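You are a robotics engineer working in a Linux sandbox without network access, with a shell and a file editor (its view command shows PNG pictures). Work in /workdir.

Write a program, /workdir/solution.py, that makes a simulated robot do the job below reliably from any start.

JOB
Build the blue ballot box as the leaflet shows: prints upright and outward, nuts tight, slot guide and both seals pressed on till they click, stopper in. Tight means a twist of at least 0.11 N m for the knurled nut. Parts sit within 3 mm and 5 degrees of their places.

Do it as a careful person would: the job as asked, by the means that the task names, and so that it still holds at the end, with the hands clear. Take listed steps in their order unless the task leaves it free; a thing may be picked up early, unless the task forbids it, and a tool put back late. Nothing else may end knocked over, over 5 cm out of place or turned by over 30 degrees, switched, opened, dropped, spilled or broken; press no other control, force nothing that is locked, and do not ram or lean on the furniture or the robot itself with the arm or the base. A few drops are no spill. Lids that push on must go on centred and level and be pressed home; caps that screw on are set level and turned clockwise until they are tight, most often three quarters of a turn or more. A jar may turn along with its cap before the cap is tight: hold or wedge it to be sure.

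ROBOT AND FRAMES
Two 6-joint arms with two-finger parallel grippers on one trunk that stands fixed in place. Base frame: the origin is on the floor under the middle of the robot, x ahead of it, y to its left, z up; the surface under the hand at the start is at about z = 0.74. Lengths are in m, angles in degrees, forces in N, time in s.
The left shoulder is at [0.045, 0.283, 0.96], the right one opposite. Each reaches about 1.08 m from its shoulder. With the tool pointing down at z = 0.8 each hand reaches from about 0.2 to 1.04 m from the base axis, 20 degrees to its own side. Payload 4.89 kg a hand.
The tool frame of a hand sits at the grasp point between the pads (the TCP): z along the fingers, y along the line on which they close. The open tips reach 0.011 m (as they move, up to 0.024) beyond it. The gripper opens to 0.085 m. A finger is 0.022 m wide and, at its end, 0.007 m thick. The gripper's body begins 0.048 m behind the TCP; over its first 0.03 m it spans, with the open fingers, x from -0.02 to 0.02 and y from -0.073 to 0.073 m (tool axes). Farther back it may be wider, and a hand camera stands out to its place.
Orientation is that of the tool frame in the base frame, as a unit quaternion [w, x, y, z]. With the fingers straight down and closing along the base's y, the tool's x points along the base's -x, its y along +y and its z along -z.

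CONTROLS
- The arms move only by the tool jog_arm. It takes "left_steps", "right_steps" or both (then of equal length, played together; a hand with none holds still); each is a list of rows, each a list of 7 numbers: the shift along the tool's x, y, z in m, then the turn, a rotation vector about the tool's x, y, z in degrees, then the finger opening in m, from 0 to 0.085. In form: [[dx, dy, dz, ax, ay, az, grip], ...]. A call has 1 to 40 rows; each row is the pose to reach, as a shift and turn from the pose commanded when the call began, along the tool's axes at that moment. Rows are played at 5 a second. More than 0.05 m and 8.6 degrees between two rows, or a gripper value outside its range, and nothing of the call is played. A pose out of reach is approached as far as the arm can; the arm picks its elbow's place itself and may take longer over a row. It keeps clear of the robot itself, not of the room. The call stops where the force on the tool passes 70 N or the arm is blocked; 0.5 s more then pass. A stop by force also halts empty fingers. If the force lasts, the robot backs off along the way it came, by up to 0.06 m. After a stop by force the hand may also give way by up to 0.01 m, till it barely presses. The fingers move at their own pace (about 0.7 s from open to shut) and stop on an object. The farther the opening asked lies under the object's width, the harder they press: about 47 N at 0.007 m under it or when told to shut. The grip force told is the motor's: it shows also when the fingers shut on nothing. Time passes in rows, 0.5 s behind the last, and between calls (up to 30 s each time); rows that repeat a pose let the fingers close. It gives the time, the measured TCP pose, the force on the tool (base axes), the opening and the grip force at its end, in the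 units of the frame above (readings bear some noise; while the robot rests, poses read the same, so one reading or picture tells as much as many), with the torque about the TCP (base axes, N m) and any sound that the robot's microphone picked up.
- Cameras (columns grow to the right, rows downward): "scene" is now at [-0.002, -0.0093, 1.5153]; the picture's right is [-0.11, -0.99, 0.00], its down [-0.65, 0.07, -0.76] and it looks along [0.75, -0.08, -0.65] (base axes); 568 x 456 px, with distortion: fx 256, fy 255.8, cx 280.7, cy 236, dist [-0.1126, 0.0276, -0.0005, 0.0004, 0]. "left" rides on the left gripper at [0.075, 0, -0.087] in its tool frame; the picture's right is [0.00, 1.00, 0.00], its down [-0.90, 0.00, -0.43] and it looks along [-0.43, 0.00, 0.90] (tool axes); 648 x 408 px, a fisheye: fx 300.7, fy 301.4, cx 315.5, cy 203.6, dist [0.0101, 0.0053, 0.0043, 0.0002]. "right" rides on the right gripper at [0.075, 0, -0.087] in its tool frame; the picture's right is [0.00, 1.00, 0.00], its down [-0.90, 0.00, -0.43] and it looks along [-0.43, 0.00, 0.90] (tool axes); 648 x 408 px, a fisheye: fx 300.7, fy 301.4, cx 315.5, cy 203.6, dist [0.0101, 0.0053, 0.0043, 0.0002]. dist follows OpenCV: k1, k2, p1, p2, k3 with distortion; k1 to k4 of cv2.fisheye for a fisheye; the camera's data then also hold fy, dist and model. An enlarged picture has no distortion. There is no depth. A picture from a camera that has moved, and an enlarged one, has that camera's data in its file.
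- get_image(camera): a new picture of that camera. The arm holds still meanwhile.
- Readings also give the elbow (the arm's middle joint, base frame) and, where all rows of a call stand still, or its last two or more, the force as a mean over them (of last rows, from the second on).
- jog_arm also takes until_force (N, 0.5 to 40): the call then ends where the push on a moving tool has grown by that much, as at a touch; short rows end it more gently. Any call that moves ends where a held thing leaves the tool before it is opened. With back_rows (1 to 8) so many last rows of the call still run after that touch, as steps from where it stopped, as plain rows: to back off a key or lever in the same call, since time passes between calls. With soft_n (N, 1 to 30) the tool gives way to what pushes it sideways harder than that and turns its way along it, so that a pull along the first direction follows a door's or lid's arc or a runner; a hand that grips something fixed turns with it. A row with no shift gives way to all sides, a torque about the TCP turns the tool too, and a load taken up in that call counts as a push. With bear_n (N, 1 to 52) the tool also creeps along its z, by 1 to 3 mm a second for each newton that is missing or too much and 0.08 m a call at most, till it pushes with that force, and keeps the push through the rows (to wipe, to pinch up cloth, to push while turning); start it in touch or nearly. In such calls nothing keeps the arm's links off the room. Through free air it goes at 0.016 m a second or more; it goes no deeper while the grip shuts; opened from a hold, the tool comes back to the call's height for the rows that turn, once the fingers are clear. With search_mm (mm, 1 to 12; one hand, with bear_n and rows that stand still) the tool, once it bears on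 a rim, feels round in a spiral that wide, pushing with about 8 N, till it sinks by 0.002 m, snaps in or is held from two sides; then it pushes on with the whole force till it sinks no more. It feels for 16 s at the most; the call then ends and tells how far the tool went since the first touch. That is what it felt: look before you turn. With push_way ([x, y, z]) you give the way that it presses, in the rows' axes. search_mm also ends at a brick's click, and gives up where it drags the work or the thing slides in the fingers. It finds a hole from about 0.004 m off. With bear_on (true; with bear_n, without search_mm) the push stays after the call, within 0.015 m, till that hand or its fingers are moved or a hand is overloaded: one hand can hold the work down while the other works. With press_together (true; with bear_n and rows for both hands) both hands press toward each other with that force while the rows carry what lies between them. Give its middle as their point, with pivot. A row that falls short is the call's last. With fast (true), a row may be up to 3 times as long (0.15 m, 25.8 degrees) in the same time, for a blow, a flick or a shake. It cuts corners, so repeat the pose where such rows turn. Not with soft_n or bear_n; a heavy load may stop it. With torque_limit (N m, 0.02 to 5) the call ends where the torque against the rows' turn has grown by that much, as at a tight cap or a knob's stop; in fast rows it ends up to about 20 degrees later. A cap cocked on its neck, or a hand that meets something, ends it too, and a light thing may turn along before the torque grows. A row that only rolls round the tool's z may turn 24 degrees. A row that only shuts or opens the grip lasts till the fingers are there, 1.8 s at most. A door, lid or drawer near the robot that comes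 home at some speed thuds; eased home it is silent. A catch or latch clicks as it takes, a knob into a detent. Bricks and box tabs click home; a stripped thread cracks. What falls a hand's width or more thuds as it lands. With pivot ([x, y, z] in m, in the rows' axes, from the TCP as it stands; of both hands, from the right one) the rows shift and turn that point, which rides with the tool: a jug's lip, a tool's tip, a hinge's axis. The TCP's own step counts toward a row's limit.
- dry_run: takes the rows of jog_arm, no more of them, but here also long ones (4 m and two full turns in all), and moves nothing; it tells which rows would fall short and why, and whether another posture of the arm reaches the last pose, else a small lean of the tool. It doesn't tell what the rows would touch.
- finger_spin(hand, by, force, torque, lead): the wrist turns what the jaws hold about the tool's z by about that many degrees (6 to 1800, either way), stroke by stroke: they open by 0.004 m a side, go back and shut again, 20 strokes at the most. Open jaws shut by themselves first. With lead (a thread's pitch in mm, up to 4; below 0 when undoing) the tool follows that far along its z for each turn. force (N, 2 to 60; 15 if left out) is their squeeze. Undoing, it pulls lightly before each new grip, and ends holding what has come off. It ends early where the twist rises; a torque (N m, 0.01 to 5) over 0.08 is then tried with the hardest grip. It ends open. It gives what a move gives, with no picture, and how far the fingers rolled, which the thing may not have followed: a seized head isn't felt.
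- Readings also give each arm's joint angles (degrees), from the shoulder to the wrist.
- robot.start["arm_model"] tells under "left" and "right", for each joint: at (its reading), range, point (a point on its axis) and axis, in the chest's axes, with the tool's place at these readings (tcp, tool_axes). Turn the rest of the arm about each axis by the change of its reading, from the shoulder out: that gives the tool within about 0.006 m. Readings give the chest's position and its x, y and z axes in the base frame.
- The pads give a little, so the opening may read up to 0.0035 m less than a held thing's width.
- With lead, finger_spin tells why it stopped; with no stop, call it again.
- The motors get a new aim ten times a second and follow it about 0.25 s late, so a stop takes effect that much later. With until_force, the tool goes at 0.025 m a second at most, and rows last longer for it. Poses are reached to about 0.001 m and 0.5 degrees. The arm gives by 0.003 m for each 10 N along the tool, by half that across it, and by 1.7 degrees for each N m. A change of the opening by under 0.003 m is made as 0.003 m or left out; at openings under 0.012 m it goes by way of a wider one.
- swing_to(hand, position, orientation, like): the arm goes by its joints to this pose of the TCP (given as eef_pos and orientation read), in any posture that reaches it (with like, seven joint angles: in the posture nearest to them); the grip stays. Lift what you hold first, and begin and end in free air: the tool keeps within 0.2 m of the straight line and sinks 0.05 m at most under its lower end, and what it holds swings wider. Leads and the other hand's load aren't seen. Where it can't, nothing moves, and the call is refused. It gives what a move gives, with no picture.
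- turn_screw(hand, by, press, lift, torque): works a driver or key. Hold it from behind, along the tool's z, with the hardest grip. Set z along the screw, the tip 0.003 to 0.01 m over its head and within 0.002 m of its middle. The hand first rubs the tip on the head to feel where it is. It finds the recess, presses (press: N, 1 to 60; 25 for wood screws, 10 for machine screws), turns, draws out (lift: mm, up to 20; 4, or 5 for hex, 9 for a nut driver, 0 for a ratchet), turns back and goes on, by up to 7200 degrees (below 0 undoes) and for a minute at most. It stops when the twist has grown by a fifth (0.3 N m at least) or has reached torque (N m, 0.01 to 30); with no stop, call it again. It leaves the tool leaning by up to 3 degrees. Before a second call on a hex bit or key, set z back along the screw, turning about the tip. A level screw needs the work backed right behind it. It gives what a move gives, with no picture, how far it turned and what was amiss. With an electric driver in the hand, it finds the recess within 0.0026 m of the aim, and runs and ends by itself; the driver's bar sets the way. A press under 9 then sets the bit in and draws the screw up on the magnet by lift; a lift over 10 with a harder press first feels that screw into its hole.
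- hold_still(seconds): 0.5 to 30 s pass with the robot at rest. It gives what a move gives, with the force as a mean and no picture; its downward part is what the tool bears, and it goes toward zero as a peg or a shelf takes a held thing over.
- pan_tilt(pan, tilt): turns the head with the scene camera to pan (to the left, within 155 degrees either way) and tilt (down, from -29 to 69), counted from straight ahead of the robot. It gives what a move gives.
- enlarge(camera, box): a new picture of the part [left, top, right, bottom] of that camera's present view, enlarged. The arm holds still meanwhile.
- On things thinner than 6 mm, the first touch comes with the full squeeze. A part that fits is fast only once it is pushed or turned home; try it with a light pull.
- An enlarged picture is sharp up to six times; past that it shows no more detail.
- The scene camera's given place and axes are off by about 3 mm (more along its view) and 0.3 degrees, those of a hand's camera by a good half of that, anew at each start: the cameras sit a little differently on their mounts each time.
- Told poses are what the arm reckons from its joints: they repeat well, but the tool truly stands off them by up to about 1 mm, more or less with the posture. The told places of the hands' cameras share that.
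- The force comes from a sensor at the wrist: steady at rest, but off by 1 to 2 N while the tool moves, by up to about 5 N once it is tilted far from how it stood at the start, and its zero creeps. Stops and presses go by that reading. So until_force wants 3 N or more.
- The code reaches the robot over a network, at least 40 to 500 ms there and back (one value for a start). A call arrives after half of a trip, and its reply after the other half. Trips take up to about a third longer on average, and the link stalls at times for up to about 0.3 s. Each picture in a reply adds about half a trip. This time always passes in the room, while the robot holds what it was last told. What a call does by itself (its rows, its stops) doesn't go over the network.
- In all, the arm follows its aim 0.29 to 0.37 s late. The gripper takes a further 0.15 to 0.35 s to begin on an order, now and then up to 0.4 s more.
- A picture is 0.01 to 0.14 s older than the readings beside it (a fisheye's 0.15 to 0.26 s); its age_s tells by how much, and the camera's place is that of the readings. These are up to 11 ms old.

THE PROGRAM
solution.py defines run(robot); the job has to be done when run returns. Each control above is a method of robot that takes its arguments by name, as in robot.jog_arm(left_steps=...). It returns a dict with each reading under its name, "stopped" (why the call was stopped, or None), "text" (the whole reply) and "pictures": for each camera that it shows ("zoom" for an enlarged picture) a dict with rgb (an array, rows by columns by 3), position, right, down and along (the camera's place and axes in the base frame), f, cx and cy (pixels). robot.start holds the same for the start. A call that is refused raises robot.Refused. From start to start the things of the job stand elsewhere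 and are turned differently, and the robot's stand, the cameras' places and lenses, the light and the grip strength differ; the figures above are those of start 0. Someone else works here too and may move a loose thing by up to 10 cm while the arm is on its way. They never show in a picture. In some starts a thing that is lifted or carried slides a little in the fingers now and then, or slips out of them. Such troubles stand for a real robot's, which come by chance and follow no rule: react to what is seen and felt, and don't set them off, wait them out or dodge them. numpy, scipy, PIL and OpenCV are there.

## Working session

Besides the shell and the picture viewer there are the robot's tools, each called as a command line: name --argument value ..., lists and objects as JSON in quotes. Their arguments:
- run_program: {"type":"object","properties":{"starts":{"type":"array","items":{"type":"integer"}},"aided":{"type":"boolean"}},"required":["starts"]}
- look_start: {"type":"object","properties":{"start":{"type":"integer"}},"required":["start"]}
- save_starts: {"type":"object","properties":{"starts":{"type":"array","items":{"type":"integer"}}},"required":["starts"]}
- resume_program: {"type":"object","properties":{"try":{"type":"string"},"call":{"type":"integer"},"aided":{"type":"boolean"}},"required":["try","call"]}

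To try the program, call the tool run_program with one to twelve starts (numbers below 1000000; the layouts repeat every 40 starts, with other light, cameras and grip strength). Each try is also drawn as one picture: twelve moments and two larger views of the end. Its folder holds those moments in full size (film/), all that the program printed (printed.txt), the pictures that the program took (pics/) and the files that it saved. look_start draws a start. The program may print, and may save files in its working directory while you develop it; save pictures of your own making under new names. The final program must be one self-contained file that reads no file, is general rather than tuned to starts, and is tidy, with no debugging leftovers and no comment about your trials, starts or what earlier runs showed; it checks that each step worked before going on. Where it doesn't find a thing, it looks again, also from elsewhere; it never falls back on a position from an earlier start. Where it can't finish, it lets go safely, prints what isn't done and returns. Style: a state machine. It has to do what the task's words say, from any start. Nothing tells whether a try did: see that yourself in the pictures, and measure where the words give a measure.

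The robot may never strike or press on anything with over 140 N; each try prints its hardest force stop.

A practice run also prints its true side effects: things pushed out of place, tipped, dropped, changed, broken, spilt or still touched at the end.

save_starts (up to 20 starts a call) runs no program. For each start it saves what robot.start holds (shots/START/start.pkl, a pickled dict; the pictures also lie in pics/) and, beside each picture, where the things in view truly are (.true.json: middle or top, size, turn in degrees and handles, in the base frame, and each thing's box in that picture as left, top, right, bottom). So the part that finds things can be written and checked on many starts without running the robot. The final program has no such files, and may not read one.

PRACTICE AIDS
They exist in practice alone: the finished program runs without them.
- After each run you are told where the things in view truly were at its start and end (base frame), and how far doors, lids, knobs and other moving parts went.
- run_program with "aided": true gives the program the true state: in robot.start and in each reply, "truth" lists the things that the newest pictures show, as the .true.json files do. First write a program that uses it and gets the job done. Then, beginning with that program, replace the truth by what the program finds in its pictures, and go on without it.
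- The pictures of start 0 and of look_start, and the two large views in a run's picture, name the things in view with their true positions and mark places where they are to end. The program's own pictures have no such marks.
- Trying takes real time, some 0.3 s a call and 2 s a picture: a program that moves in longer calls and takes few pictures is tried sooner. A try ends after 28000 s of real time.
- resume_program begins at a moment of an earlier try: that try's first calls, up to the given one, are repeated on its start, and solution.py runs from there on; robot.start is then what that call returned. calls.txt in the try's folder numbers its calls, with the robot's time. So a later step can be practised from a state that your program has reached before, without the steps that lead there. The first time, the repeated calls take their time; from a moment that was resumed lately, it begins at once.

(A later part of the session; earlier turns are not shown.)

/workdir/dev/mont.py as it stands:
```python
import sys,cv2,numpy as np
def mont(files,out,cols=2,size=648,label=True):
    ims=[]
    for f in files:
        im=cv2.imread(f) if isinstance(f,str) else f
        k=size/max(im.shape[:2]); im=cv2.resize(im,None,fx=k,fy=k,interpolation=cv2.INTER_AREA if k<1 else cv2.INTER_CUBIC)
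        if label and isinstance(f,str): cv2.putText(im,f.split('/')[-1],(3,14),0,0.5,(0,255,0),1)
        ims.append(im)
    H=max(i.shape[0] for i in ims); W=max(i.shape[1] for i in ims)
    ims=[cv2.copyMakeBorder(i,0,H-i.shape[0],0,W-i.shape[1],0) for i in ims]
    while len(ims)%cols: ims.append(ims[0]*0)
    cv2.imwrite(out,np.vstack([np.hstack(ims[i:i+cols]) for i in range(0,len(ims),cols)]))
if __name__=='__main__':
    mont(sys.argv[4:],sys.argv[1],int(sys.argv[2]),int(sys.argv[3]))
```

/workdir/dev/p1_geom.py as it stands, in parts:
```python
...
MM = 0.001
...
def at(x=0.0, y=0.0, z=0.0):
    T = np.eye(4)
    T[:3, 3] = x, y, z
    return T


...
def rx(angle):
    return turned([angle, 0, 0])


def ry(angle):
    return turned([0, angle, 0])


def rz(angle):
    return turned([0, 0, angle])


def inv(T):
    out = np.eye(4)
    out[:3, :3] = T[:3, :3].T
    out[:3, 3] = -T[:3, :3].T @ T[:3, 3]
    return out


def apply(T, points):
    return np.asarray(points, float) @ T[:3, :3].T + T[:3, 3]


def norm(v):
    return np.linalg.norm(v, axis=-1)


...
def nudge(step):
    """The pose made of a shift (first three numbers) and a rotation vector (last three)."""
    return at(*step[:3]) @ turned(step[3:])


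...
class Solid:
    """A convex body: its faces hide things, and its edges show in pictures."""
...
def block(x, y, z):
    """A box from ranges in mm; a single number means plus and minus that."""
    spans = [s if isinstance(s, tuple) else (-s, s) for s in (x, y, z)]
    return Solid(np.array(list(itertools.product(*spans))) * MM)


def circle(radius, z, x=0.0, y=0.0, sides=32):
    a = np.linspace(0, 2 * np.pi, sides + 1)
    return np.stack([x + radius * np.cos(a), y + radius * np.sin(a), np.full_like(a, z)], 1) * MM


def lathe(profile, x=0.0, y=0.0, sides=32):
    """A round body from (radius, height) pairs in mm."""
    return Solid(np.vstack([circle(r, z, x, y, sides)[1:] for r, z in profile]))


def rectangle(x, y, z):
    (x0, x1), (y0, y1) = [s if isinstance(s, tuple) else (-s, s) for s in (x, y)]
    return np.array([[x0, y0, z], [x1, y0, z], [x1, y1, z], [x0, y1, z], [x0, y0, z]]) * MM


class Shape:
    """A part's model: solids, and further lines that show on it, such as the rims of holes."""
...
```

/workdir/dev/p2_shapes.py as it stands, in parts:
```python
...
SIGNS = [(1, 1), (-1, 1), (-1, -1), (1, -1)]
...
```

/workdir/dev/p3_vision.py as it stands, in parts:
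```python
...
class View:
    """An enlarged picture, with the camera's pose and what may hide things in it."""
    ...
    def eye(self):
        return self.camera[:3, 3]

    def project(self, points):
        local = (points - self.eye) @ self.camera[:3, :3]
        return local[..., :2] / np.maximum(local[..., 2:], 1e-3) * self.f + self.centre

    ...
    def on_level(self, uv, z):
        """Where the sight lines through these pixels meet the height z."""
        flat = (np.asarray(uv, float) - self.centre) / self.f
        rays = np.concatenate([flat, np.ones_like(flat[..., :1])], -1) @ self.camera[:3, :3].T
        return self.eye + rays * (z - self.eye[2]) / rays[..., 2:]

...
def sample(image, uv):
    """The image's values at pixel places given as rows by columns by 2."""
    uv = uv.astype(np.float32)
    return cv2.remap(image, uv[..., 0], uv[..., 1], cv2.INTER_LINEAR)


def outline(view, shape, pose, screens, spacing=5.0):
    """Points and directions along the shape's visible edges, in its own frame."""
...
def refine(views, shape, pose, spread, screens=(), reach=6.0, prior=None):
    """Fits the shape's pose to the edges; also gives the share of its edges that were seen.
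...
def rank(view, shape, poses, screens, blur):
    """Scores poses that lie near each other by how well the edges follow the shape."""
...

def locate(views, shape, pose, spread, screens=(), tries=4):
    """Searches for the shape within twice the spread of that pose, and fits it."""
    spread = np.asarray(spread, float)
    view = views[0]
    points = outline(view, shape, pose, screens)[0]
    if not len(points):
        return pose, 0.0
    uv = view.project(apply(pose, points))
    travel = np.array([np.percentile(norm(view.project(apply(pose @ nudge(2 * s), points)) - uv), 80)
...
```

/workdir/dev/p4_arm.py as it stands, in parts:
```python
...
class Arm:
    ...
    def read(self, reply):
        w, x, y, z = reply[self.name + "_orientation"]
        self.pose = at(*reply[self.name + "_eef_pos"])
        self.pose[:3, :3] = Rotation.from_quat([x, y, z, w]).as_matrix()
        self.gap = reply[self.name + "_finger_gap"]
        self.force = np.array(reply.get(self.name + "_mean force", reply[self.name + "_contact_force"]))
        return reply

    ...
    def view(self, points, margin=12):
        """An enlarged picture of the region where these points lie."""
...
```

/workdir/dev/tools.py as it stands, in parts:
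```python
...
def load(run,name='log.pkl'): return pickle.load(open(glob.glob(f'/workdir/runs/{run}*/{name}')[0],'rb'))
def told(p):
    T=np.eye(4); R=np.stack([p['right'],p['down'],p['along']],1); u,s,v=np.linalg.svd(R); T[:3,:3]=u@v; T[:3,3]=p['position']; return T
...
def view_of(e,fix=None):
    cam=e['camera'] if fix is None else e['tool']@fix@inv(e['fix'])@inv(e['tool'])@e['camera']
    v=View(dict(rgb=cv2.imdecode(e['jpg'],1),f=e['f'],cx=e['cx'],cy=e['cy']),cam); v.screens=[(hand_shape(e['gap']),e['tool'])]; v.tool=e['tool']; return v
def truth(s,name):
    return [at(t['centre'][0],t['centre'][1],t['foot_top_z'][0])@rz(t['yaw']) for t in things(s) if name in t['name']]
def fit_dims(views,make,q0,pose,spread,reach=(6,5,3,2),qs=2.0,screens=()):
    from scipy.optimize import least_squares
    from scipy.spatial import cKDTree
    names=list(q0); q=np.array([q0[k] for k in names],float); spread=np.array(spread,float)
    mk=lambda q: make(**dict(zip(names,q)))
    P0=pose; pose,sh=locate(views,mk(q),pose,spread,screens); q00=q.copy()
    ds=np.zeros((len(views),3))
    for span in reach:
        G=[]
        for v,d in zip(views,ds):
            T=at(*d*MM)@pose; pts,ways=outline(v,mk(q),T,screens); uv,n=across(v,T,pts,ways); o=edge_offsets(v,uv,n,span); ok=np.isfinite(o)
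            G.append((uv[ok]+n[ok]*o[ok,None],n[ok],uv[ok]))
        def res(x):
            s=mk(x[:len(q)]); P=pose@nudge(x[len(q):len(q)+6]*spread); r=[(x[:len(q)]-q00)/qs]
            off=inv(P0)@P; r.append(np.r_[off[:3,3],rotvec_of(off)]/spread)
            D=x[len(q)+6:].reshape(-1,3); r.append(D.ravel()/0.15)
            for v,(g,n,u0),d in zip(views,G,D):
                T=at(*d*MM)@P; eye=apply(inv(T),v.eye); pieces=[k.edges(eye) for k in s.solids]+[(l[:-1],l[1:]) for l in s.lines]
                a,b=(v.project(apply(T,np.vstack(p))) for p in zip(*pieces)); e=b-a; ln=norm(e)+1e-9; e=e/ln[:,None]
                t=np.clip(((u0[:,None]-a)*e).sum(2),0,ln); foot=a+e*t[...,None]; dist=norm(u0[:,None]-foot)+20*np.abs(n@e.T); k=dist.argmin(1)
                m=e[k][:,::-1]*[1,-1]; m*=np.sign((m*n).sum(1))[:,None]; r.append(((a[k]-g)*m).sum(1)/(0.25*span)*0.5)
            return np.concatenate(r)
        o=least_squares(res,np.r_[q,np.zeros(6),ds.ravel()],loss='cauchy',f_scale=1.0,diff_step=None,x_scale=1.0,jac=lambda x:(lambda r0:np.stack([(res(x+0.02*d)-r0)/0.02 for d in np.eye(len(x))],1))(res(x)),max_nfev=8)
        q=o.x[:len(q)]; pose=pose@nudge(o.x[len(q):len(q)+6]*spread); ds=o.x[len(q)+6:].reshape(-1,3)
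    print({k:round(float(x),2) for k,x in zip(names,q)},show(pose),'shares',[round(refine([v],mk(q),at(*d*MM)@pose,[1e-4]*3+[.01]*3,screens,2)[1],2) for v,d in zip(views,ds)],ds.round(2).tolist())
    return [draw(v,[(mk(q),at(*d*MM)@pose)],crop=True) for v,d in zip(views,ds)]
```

View /workdir/tmp/a.png

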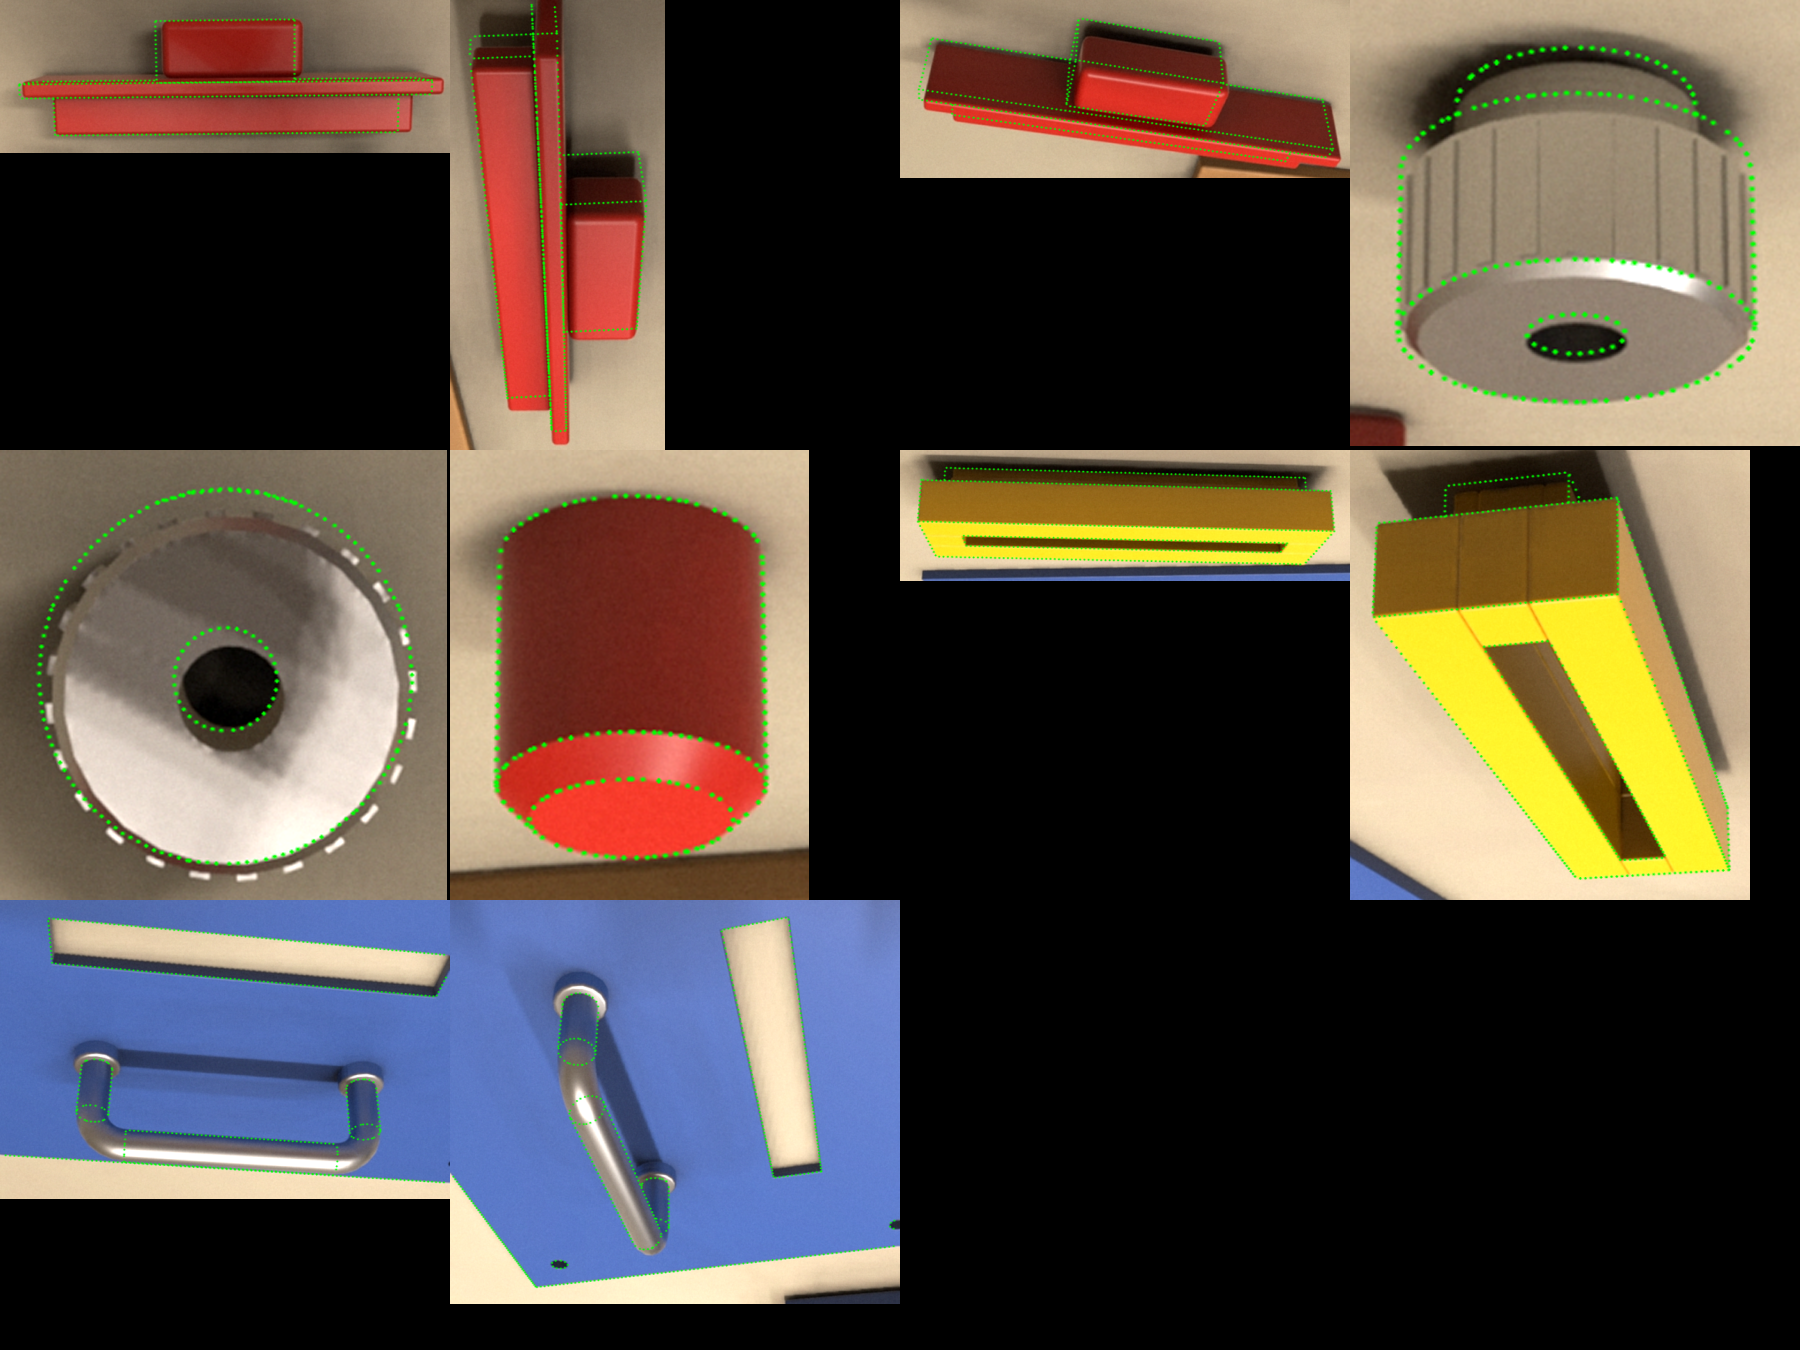

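```bash
cd /workdir && python3 - <<'E'
p='/workdir/dev/p3_vision.py'
s=open(p).read()
i=s.index('def locate(')
s=s[:i]+'''def likeliest(view, shape, pose, spread, screens, tries):
    """The best places on a grid within twice the spread of that pose, and its pitch in pixels."""
    points = outline(view, shape, pose, screens)[0]
    if not len(points):
        return [], 0.0
    uv = view.project(apply(pose, points))
    travel = np.array([np.percentile(norm(view.project(apply(pose @ nudge(2 * s), points)) - uv), 80)
                       for s in np.diag(spread)])
    pitch = 2.5
    while np.prod(2 * np.round(travel / pitch) + 1) > 5000:
        pitch *= 1.1
    counts = np.round(travel / pitch).astype(int)
    cells = np.array(list(itertools.product(*[range(-n, n + 1) for n in counts])))
    steps = cells * 2 * spread / np.maximum(counts, 1)
    poses = np.tile(np.eye(4), (len(steps), 1, 1))
    poses[:, :3, :3] = Rotation.from_rotvec(steps[:, 3:], degrees=True).as_matrix()
    poses[:, :3, 3] = steps[:, :3]
    poses = pose @ poses
    score = rank(view, shape, poses, screens, pitch / 2)
    best = []
    while len(best) < tries and np.isfinite(score.max()):
        best.append(poses[score.argmax()])
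        score[np.abs(cells - cells[score.argmax()]).max(1) < 2] = -np.inf
    return best, pitch


def locate(views, shape, pose, spread, screens=(), tries=4):
    """Searches for the shape within twice the spread of that pose, and fits it."""
    spread = np.asarray(spread, float)
    best = pose, 0.0
    for free in (np.ones(6), [1, 1, 0, 0, 0, 0], [1, 0, 1, 0, 0, 0]):
        starts, pitch = likeliest(views[0], shape, best[0], spread * free, screens, tries)
        fits = [refine(views, shape, T, spread, screens, 1.2 * pitch, pose) for T in starts]
        best, tries = max([best] + fits, key=lambda fit: fit[1]), 1
    return best
'''
open(p,'w').write(s)
E
cat > tmp/t8.py <<'E'
exec(open('/workdir/dev/tools.py').read())
L=load('010_start36'); V=[view_of(e) for e in L]; ims=[]
flat=[.002,.002,.0003,.1,.1,1]
ims+=fit_dims([V[2],V[3],V[4]],lambda fx,fy,f0,f1,kx,ky,bx,by:Shape([block(fx,fy,(f0,f1)),block(kx,ky,(f1,28)),block(bx,by,(0,f0))]),
  dict(fx=50,fy=9,f0=10,f1=13,kx=17,ky=7,bx=44,by=3.5),at(.702,-.616,.749)@rz(97)@rx(-95)@at(0,0,-.014),[.002,.002,.002,5,.3,1])[1:]
ims+=fit_dims([V[5],V[6]],lambda r,z0,z1,z2,r2,c,h:Shape([lathe([(r,z0),(r,z1),(r2,z2)]),lathe([(c,0),(c,z0)])],[circle(h,z2)]),dict(r=9.9,z0=4,z1=13.2,z2=14,r2=9.1,c=7,h=2.8),at(.65,-.573,.74),flat,qs=0.5)
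def base(x,y,h,ix,iy,rx_,ry_,r,long,short,c,ch):
    return Shape([block(x,y,(0,h))]+[lathe([(r,h),(r,t-ch),(c,t)],a*rx_,b*ry_,16) for (a,b),t in zip(SIGNS,(long,short)*2)],[rectangle(ix,iy,h)])
ims+=fit_dims([V[14],V[13],V[15],V[16]],base,dict(x=105.5,y=80.5,h=14,ix=102.5,iy=77.5,rx_=90,ry_=65,r=2.5,long=152,short=141,c=1.3,ch=2),at(.781,-.109,.74)@rz(-90),flat,qs=1,reach=(10,6,3,2))
def post(w,s,s2,w2,z0,z1,t,h):
    return Shape([Solid(np.vstack([rectangle((s*i,w*i),(s*j,w*j),z) for z in(0,z0)]+[rectangle((s2*i,w2*i),(s2*j,w2*j),z1)])) for i,j in SIGNS]+[lathe([(t,0),(t,z1)])],[circle(h,z1)])
ims+=fit_dims([V[18],V[17]],post,dict(w=11,s=2.2,s2=3.3,w2=10.2,z0=107,z1=110,t=6,h=3.1),at(.74,.27,.75)@rz(-85),flat,qs=1)
mont(ims,'/workdir/tmp/a.png',5,380)
E
time python3 tmp/t8.py
```

```text
{'fx': 51.53, 'fy': 8.58, 'f0': 9.74, 'f1': 13.28, 'kx': 17.16, 'ky': 7.72, 'bx': 44.92, 'by': 3.25} 0.7168 -0.6162 0.7493 yaw 97.37 lean 92.54 shares [0.81, 0.82, 0.55] [[0.58, -0.13, -4.86], [-0.17, 0.14, -2.78], [3.57, 0.89, -5.47]]
{'r': 9.75, 'z0': 4.45, 'z1': 13.33, 'z2': 14.06, 'r2': 9.04, 'c': 7.06, 'h': 2.85} 0.6500 -0.5731 0.7401 yaw 0.41 lean 0.04 shares [0.95, 0.92] [[-0.01, 0.05, 0.03], [-0.04, -0.05, -0.02]]
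{'x': 105.28, 'y': 80.33, 'h': 16.28, 'ix': 101.53, 'iy': 76.52, 'rx_': 89.81, 'ry_': 64.79, 'r': 2.49, 'long': 152.17, 'short': 140.71, 'c': 1.51, 'ch': 1.26} 0.7806 -0.1075 0.7974 yaw -89.65 lean 0.05 shares [0.93, 0.96, 0.9, 0.98] [[0.45, -1.03, -56.47], [-0.45, -1.2, -56.42], [-0.09, -1.81, -56.51], [0.07, -0.81, -57.18]]
{'w': 11.0, 's': 2.16, 's2': 3.35, 'w2': 10.0, 'z0': 108.04, 'z1': 110.09, 't': 5.97, 'h': 3.0} 0.7399 0.2702 0.7500 yaw -85.33 lean 0.04 shares [0.91, 0.94] [[-0.0, 0.03, -0.07], [0.0, -0.03, 0.09]]
real	0m44.659s
user	0m51.177s
sys	0m0.505s
```

View /workdir/tmp/a.png

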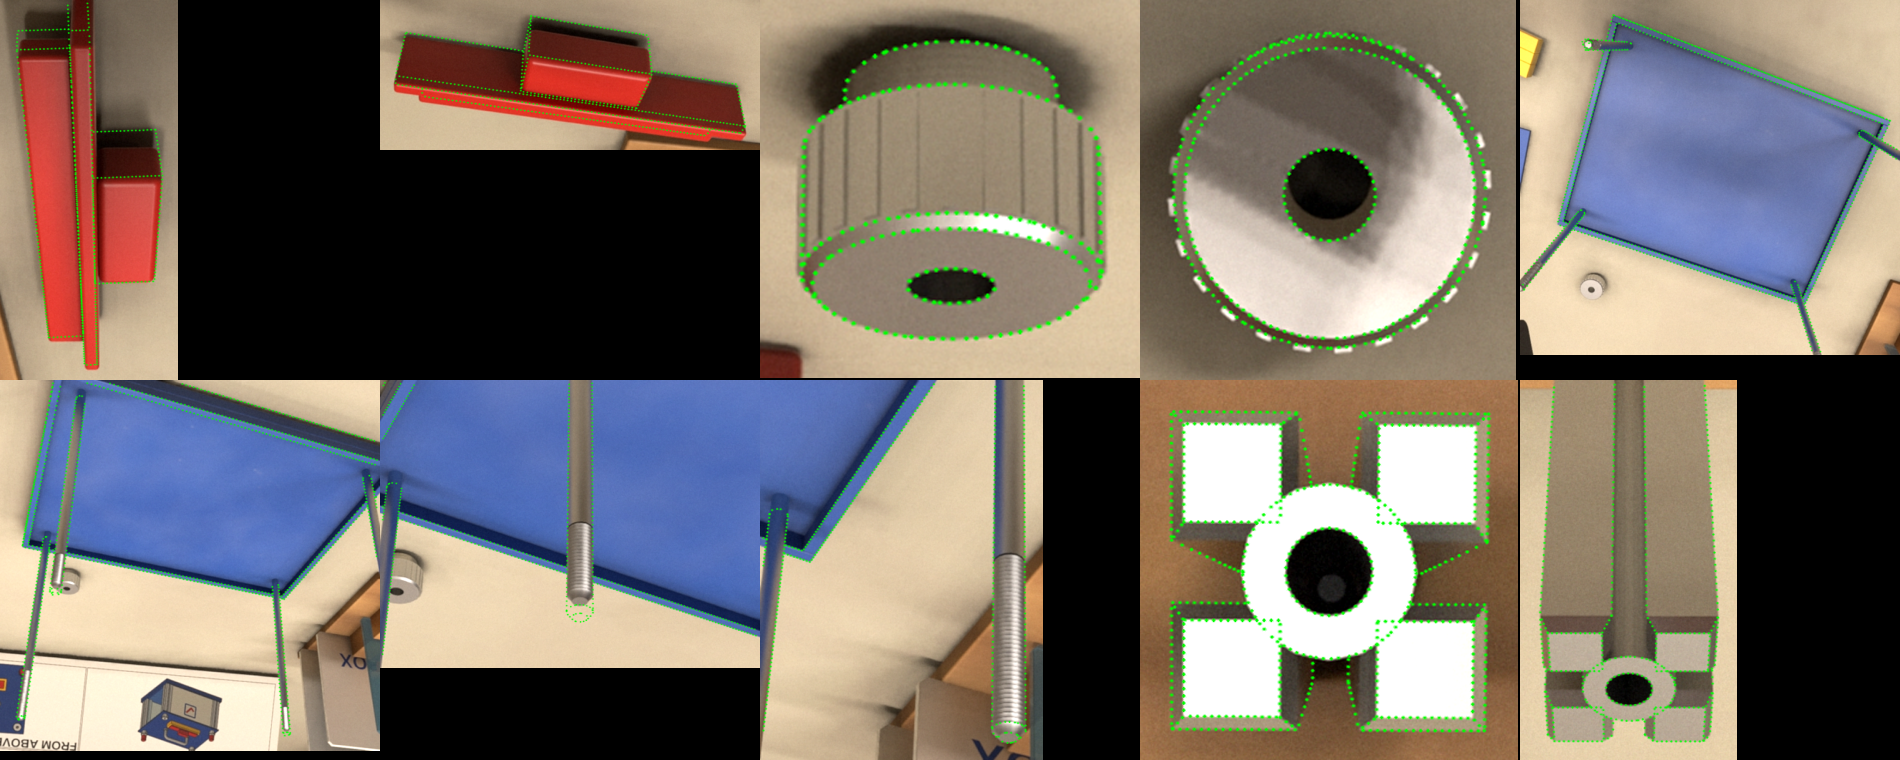

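```bash
cd /workdir && sed -i "s|r.append(((a\[k\]-g)\*m).sum(1)/(0.25\*span)\*0.5)|z=((a[k]-g)*m).sum(1)/(0.25*span); r.append(0.5*np.sign(z)*np.sqrt(np.log1p(z*z)))|; s|loss='cauchy',f_scale=1.0,||" dev/tools.py && cat > tmp/t8.py <<'E'
exec(open('/workdir/dev/tools.py').read())
L=load('010_start36'); V=[view_of(e) for e in L]; ims=[]
flat=[.002,.002,.0003,.1,.1,1]
for i in (2,3,4):
    v=V[i]; r=v.smooth; m=((r[...,0]>1.9*r[...,1])&(r[...,0]>1.9*r[...,2])&(r[...,0]>25)).astype(np.uint8)
    c=max(cv2.findContours(m,0,1)[0],key=len)[:,0]; print(cv2.minAreaRect((v.on_level(c,0.757)[:,:2]*1000).astype(np.float32)))
ims+=fit_dims([V[2],V[3],V[4]],lambda fx,fy,f0,f1,kx,ky,bx,by:Shape([block(fx,fy,(f0,f1)),block(kx,ky,(f1,28)),block(bx,by,(0,f0))]),
  dict(fx=50,fy=9,f0=10,f1=13.5,kx=17,ky=6,bx=44,by=3.5),at(.702,-.618,.749)@rz(97)@rx(-90)@at(0,0,-.014),[.001,.0005,.001,2,.3,1],qs=0.5)
def base(x,y,h,ix,iy,rx_,ry_,r,long,short,c,ch):
    return Shape([block(x,y,(0,h))]+[lathe([(r,h),(r,t-ch),(c,t)],a*rx_,b*ry_,16) for (a,b),t in zip(SIGNS,(long,short)*2)],[rectangle(ix,iy,h)])
ims+=fit_dims([V[14],V[13],V[15],V[16]],base,dict(x=105.5,y=80.5,h=16,ix=101.5,iy=76.5,rx_=90,ry_=65,r=2.5,long=152,short=137.5,c=1.5,ch=1.5),at(.781,-.109,.74)@rz(-90),flat,qs=1,reach=(8,6,3,2))[2:]
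mont(ims,'/workdir/tmp/a.png',5,380)
E
time python3 tmp/t8.py
```

```text
((702.2106323242188, -618.3868408203125), (27.133548736572266, 100.24297332763672), 7.301349639892578)
((702.8379516601562, -621.938232421875), (26.813026428222656, 108.4355239868164), 7.312155246734619)
((693.4220581054688, -619.2796020507812), (34.92912292480469, 100.71681213378906), 6.6035895347595215)
{'fx': 50.12, 'fy': 9.59, 'f0': 9.93, 'f1': 13.18, 'kx': 16.85, 'ky': 6.28, 'bx': 44.4, 'by': 3.92} 0.7162 -0.6165 0.7479 yaw 97.37 lean 90.90 shares [0.67, 0.74, 0.75] [[0.4, 0.06, -0.15], [0.17, 0.08, -0.03], [0.45, -0.11, 0.39]]
{'x': 105.68, 'y': 80.79, 'h': 16.23, 'ix': 101.92, 'iy': 76.86, 'rx_': 90.16, 'ry_': 65.07, 'r': 2.5, 'long': 152.45, 'short': 137.49, 'c': 1.5, 'ch': 1.42} 0.7813 -0.1086 0.7398 yaw -89.63 lean 0.05 shares [0.96, 0.98, 0.99, 0.97] [[-0.1, 0.2, -0.16], [0.03, 0.36, 0.15], [0.01, 0.04, 0.16], [-0.06, 0.19, -0.13]]
real	0m21.872s
user	0m25.088s
sys	0m0.344s
```

View /workdir/tmp/a.png

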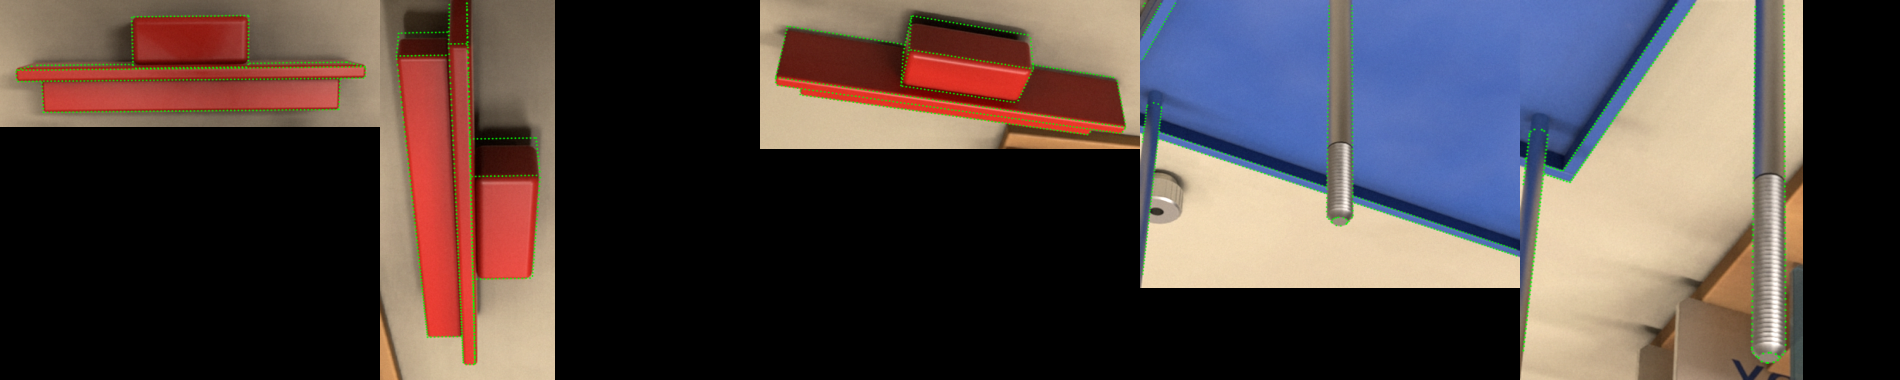

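```bash
cd /workdir && cat > tmp/t8.py <<'E'
exec(open('/workdir/dev/tools.py').read())
L=load('010_start36'); V=[view_of(e) for e in L]; ims=[]
flat=[.002,.002,.0003,.1,.1,1]
posts=[(Shape([block(11,11,(0,110))]),T) for T in truth(36,'post')]
def pan(half,h=109,t=1.5,c=2):
    rim=[(half-c,0),(half,c),(half,h-c),(half-c,h)]
    return Shape([Solid(np.array([(i*x,y,z) for x,z in rim for i in(-1,1) for y in(-t,t)])*MM)])
panels=[(pan(58 if k<2 else 83),T) for k,T in enumerate(truth(36,'panel'))]
ims+=fit_dims([V[19],V[18]],lambda x,y,h:Shape([block(x,y,(0,h))]),dict(x=108,y=25,h=10),at(.7462,.1868,.74)@rz(-85.3),flat,qs=5,reach=(20,10,5,3),screens=posts)[:1]
def rack(x,y,h,a,b,z,e):
    return Shape([block(x,y,(0,h))]+[block((s*a,s*b),e,(h,z)) for s in(-1,1)])
ims+=fit_dims([V[20],V[21]],rack,dict(x=74,y=74,h=8,a=30,b=48,z=28,e=72),at(.89,.1393,.74)@rz(-87),flat,qs=5,reach=(12,8,5,3),screens=panels+posts)
for k in range(4):
    im=fit_dims([V[20],V[21]]+[V[22]]*(k>1),pan,dict(half=58 if k<2 else 83,h=109,t=1.5,c=2),panels[k][1],[.001,.0005,.0003,1,.1,.5],qs=.5,screens=[p for j,p in enumerate(panels) if j!=k]+posts+[(rack(74,74,8,30,48,28,72),at(.89,.1393,.74)@rz(-87))])
    if k==0: ims+=im[:1]
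    if k==2: ims+=im[2:]
mont(ims,'/workdir/tmp/a.png',5,380)
E
time python3 tmp/t8.py
```

```text
{'x': 110.06, 'y': 25.06, 'h': 9.57} 0.7421 0.1849 0.7400 yaw -85.27 lean 0.01 shares [0.92, 0.61] [[-0.01, -0.02, -0.01], [-0.03, 0.04, -0.0]]
{'x': 74.92, 'y': 74.98, 'h': 7.19, 'a': 30.25, 'b': 49.77, 'z': 28.95, 'e': 74.98} 0.8904 0.1385 0.7403 yaw -87.25 lean 0.04 shares [0.94, 0.89] [[-0.03, -0.2, 0.1], [0.04, 0.33, -0.02]]
{'half': 57.95, 'h': 109.1, 't': 1.52, 'c': 2.25} 0.8364 0.1362 0.7480 yaw -87.27 lean 0.09 shares [0.96, 0.97] [[0.15, -0.12, 0.02], [-0.09, 0.12, -0.01]]
{'half': 57.99, 'h': 109.03, 't': 1.53, 'c': 2.37} 0.8724 0.1380 0.7480 yaw -87.25 lean 0.09 shares [0.95, 0.97] [[0.08, -0.05, 0.03], [-0.03, 0.06, -0.02]]
{'half': 82.92, 'h': 109.26, 't': 1.55, 'c': 2.83} 0.9083 0.1397 0.7481 yaw -87.21 lean 0.03 shares [0.96, 0.99, 0.98] [[-0.01, -0.03, 0.01], [-0.12, 0.08, -0.17], [0.22, 0.09, 0.2]]
{'half': 82.95, 'h': 109.1, 't': 1.54, 'c': 2.85} 0.9443 0.1413 0.7482 yaw -87.20 lean 0.05 shares [0.98, 0.97, 0.91] [[-0.05, -0.09, 0.02], [-0.1, 0.09, -0.17], [0.23, 0.16, 0.21]]
real	0m7.207s
user	0m9.677s
sys	0m0.376s
```

View /workdir/tmp/a.png

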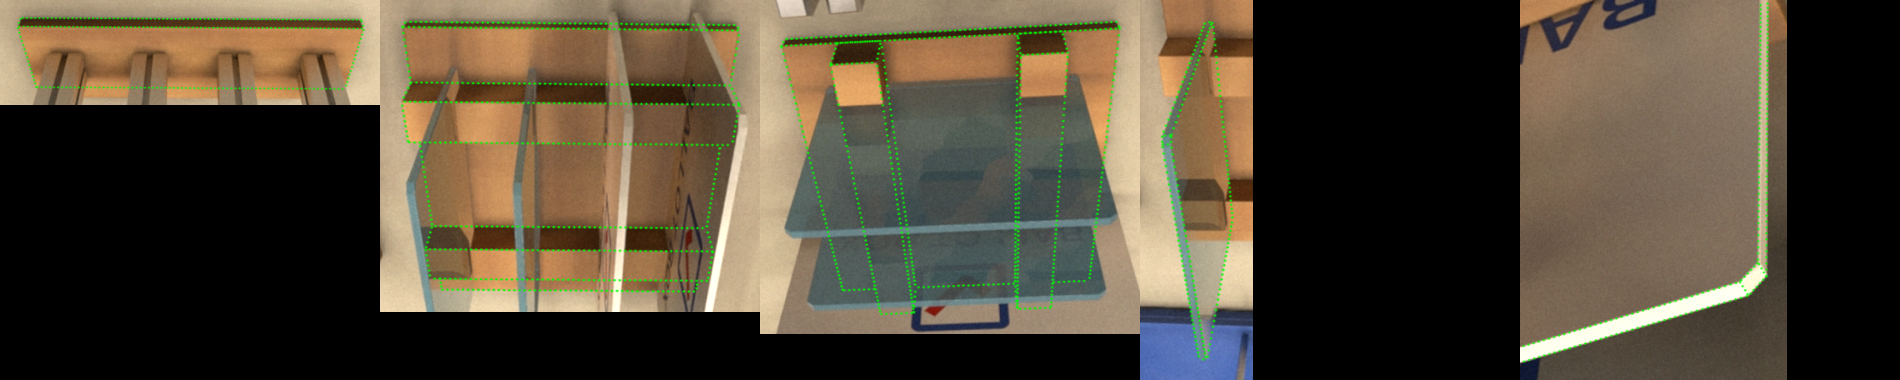

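```bash
cd /workdir && cat > dev/p2_shapes.py <<'E'

# ---------------------------------------------------------------- the parts, in mm from their feet

FLOOR, RIM, POST_HIGH, PANEL_HIGH, PLATE, SLOT_Y = 8.0, 16.0, 110.0, 109.0, 4.0, -32.0
SIGNS = [(1, 1), (-1, 1), (-1, -1), (1, -1)]
CORNERS = [(90 * i, 65 * j) for i, j in SIGNS]
ROD_TIPS = [152.4, 137.5, 152.4, 137.5]


def rod(corner, foot):
    tip = ROD_TIPS[corner]
    return lathe([(2.5, foot), (2.5, tip - 1.4), (1.5, tip)], *CORNERS[corner], sides=16)


def post_block(i, j):
    rings = [(2.15, 11, 0), (2.15, 11, POST_HIGH - 2), (3.35, 10, POST_HIGH)]
    return Solid(np.vstack([rectangle((a * i, b * i), (a * j, b * j), z) for a, b, z in rings]))


def panel(half):
    rim = [(half - 2.6, 0), (half, 2.6), (half, PANEL_HIGH - 2.6), (half - 2.6, PANEL_HIGH)]
    return Shape([Solid(np.array([(i * x, y, z) for x, z in rim for i in (-1, 1) for y in (-1.5, 1.5)]) * MM)])


def handle():
    bar = apply(at(0, 14 * MM, 34.8 * MM) @ ry(90), lathe([(4.5, -32), (4.5, 32)], sides=16).points)
    return [Solid(bar)] + [lathe([(4.5, PLATE), (4.5, 30)], x, 14, sides=16) for x in (-40, 40)]


BASE = Shape([block(105.6, 80.6, (0, RIM))] + [rod(k, RIM) for k in range(4)], [rectangle(101.7, 76.7, RIM)])
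POST = Shape([post_block(i, j) for i, j in SIGNS] + [lathe([(6, 0), (6, POST_HIGH)])],
             [circle(3, POST_HIGH)], [block(11, 11, (0, POST_HIGH))])
WINDOW, PRINTED = panel(58), panel(83)
TOP = Shape([block(105.5, 80.5, (0, PLATE))] + handle(),
            [circle(3.15, PLATE, x, y) for x, y in CORNERS] + [rectangle(51.2, (SLOT_Y - 8, SLOT_Y + 8), PLATE)],
            [block(105.5, 80.5, (0, PLATE)), block(45, (9, 19), (PLATE, 39.5))])
NUT = Shape([lathe([(9.75, 4.45), (9.75, 13.3), (9.05, 14.05)]), lathe([(7.05, 0), (7.05, 4.45)])],
            [circle(2.85, 14.05)])
SEAL = Shape([lathe([(8, 0), (8, 15.05), (6, 17.1)])])
GUIDE = Shape([block(55, 14, (7, 19)), block(50.3, 7.4, (0, 7))], [rectangle(45, 4, 19)])
STOPPER = Shape([block(50, 9, (10, 13.2)), block(16.8, 5.8, (13.2, 28)), block(44.2, 3.5, (0, 10))])
HOLDER = Shape([block(110, 25, (0, 10))])
RACK = Shape([block(75, 75, (0, 8)), block((30, 50), 75, (8, 29)), block((-50, -30), 75, (8, 29))])
STAND = Shape([block(58, 18, (0, 7)), block(52, 11, (7, 20))])


def finger_tip(gap):
    """How far the tips reach beyond the grasp point at that opening."""
    return -0.0323 + np.sqrt(0.05715 ** 2 - (gap / 2 - 0.005) ** 2)


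def pad_outlines(gap):
    """The edges of both pads that stand out against the table in the hand's own picture."""
    y, z = gap / 2 / MM, finger_tip(gap) / MM
    ends = [[(-10.7, y, z - 34), (-10.7, y, z - 4)], [(-7, y, z), (7, y, z)],
            [(11.3, y + 1, z - 1.15), (11.3, y + 5.5, z - 1.15)], [(11.3, y + 6.4, z - 4), (11.3, y + 6.4, z - 11)]]
    return [np.array(line) * [MM, s * MM, MM] for line in ends for s in (-1, 1)]


@functools.lru_cache(None)
def hand_at(opening):
    y, z = opening / 2, finger_tip(opening * MM) / MM
    seen = [block(19, 38, (-70, -47)), block(31, 38, (-100, -66))]
    for s in (-1, 1):
        seen += [block(11, (s * y, s * (y + 6.5)), (z - 38, z)),
                 block(8, (s * (y + 6), s * (y + 14)), (z - 38, z - 5)),
                 block(16, (s * (y + 1), s * (y + 33)), (z - 56, z - 33)),
                 block(20, (s * 6, s * max(66, y + 33)), (-95, z - 52))]
    behind = [block(38, 38, (-290, -100)), block((30, 98), 17, (-118, -80)), block((-56, -30), 17, (-118, -82))]
    return Shape(seen, bulk=seen + behind)


def hand_shape(gap):
    return hand_at(round(gap / MM))
E
cat > tmp/t9.py <<'E'
exec(open('/workdir/dev/tools.py').read())
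L=load('005'); ims=[]
for i,g in((6,.085),(8,.022),(9,.022)):
    p=L[i]; v=View(p,told(p)); T=np.eye(4); T[:3,3],T[:3,:3]=p['other']
    fix=nudge([-.00075,.00072,-.0016,0,0,0]); tl=np.eye(4); tl[:3,3],tl[:3,:3]=p['tcp']; v.camera=tl@fix@inv(tl)@v.camera
    # rectify onto the plane through the tool axis that faces the camera
    ax=1 if abs(T[:3,1]@v.camera[:3,2])<0.5 else 0
    a,z=np.meshgrid(np.arange(-110,110,1/3),np.arange(-130,35,1/3)); P=np.zeros(a.shape+(3,)); P[...,ax]=a*MM; P[...,2]=z*MM
    im=sample((255*(v.rgb/255)**.55)[...,::-1].copy(),v.project(apply(T,P))).astype(np.uint8)
    h=hand_shape(g)
    for m,hf in zip(h.middles,h.halves):
        lo,hi=(m-hf)/MM,(m+hf)/MM; cv2.rectangle(im,(int((lo[ax]+110)*3),int((lo[2]+130)*3)),(int((hi[ax]+110)*3),int((hi[2]+130)*3)),(0,255,0),1)
    ims.append(im); print(i,ax)
mont(ims,'/workdir/tmp/a.png',3,660)
E
python3 tmp/t9.py
```

```text
6 0
8 0
9 1
```

View /workdir/tmp/a.png

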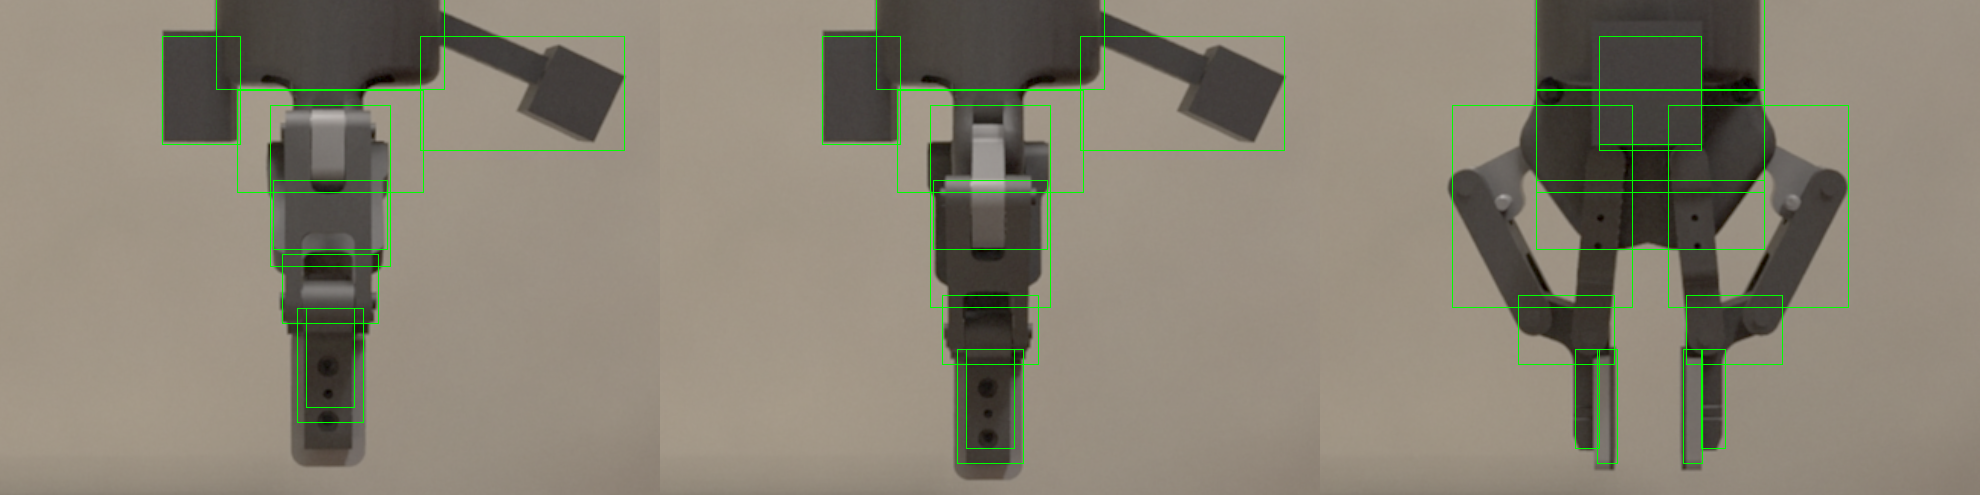

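```bash
cd /workdir && python3 - <<'E'
p='/workdir/dev/p2_shapes.py'
s=open(p).read()
s=s.replace("seen = [block(19, 38, (-70, -47)), block(31, 38, (-100, -66))]","seen = [block(20, 42, (-100, -47))]")
s=s.replace("(z - 38, z - 5)),","(z - 43, z - 4.5)),").replace("(z - 56, z - 33)),","(z - 58, z - 41)),")
s=s.replace("block(20, (s * 6, s * max(66, y + 33)), (-95, z - 52))]","block(20, (s * 6, s * max(67, y + 33)), (-95, z - 56))]")
s=s.replace("block((-56, -30), 17, (-118, -82))","block((-56, -30), 17, (-120, -82))")
open(p,'w').write(s)
E
cat > tmp/t7.py <<'E'
exec(open('/workdir/dev/tools.py').read())
ims=[]
for s in (24,7):
    ims+=[cv2.imdecode(e['jpg'],1)[...,::-1].copy() for e in load(f'009_start{s}') if e['name']=='survey']
mont(ims,'/workdir/tmp/a.png',4,430)
E
python3 tmp/t7.py
```

```text
(no output)
```

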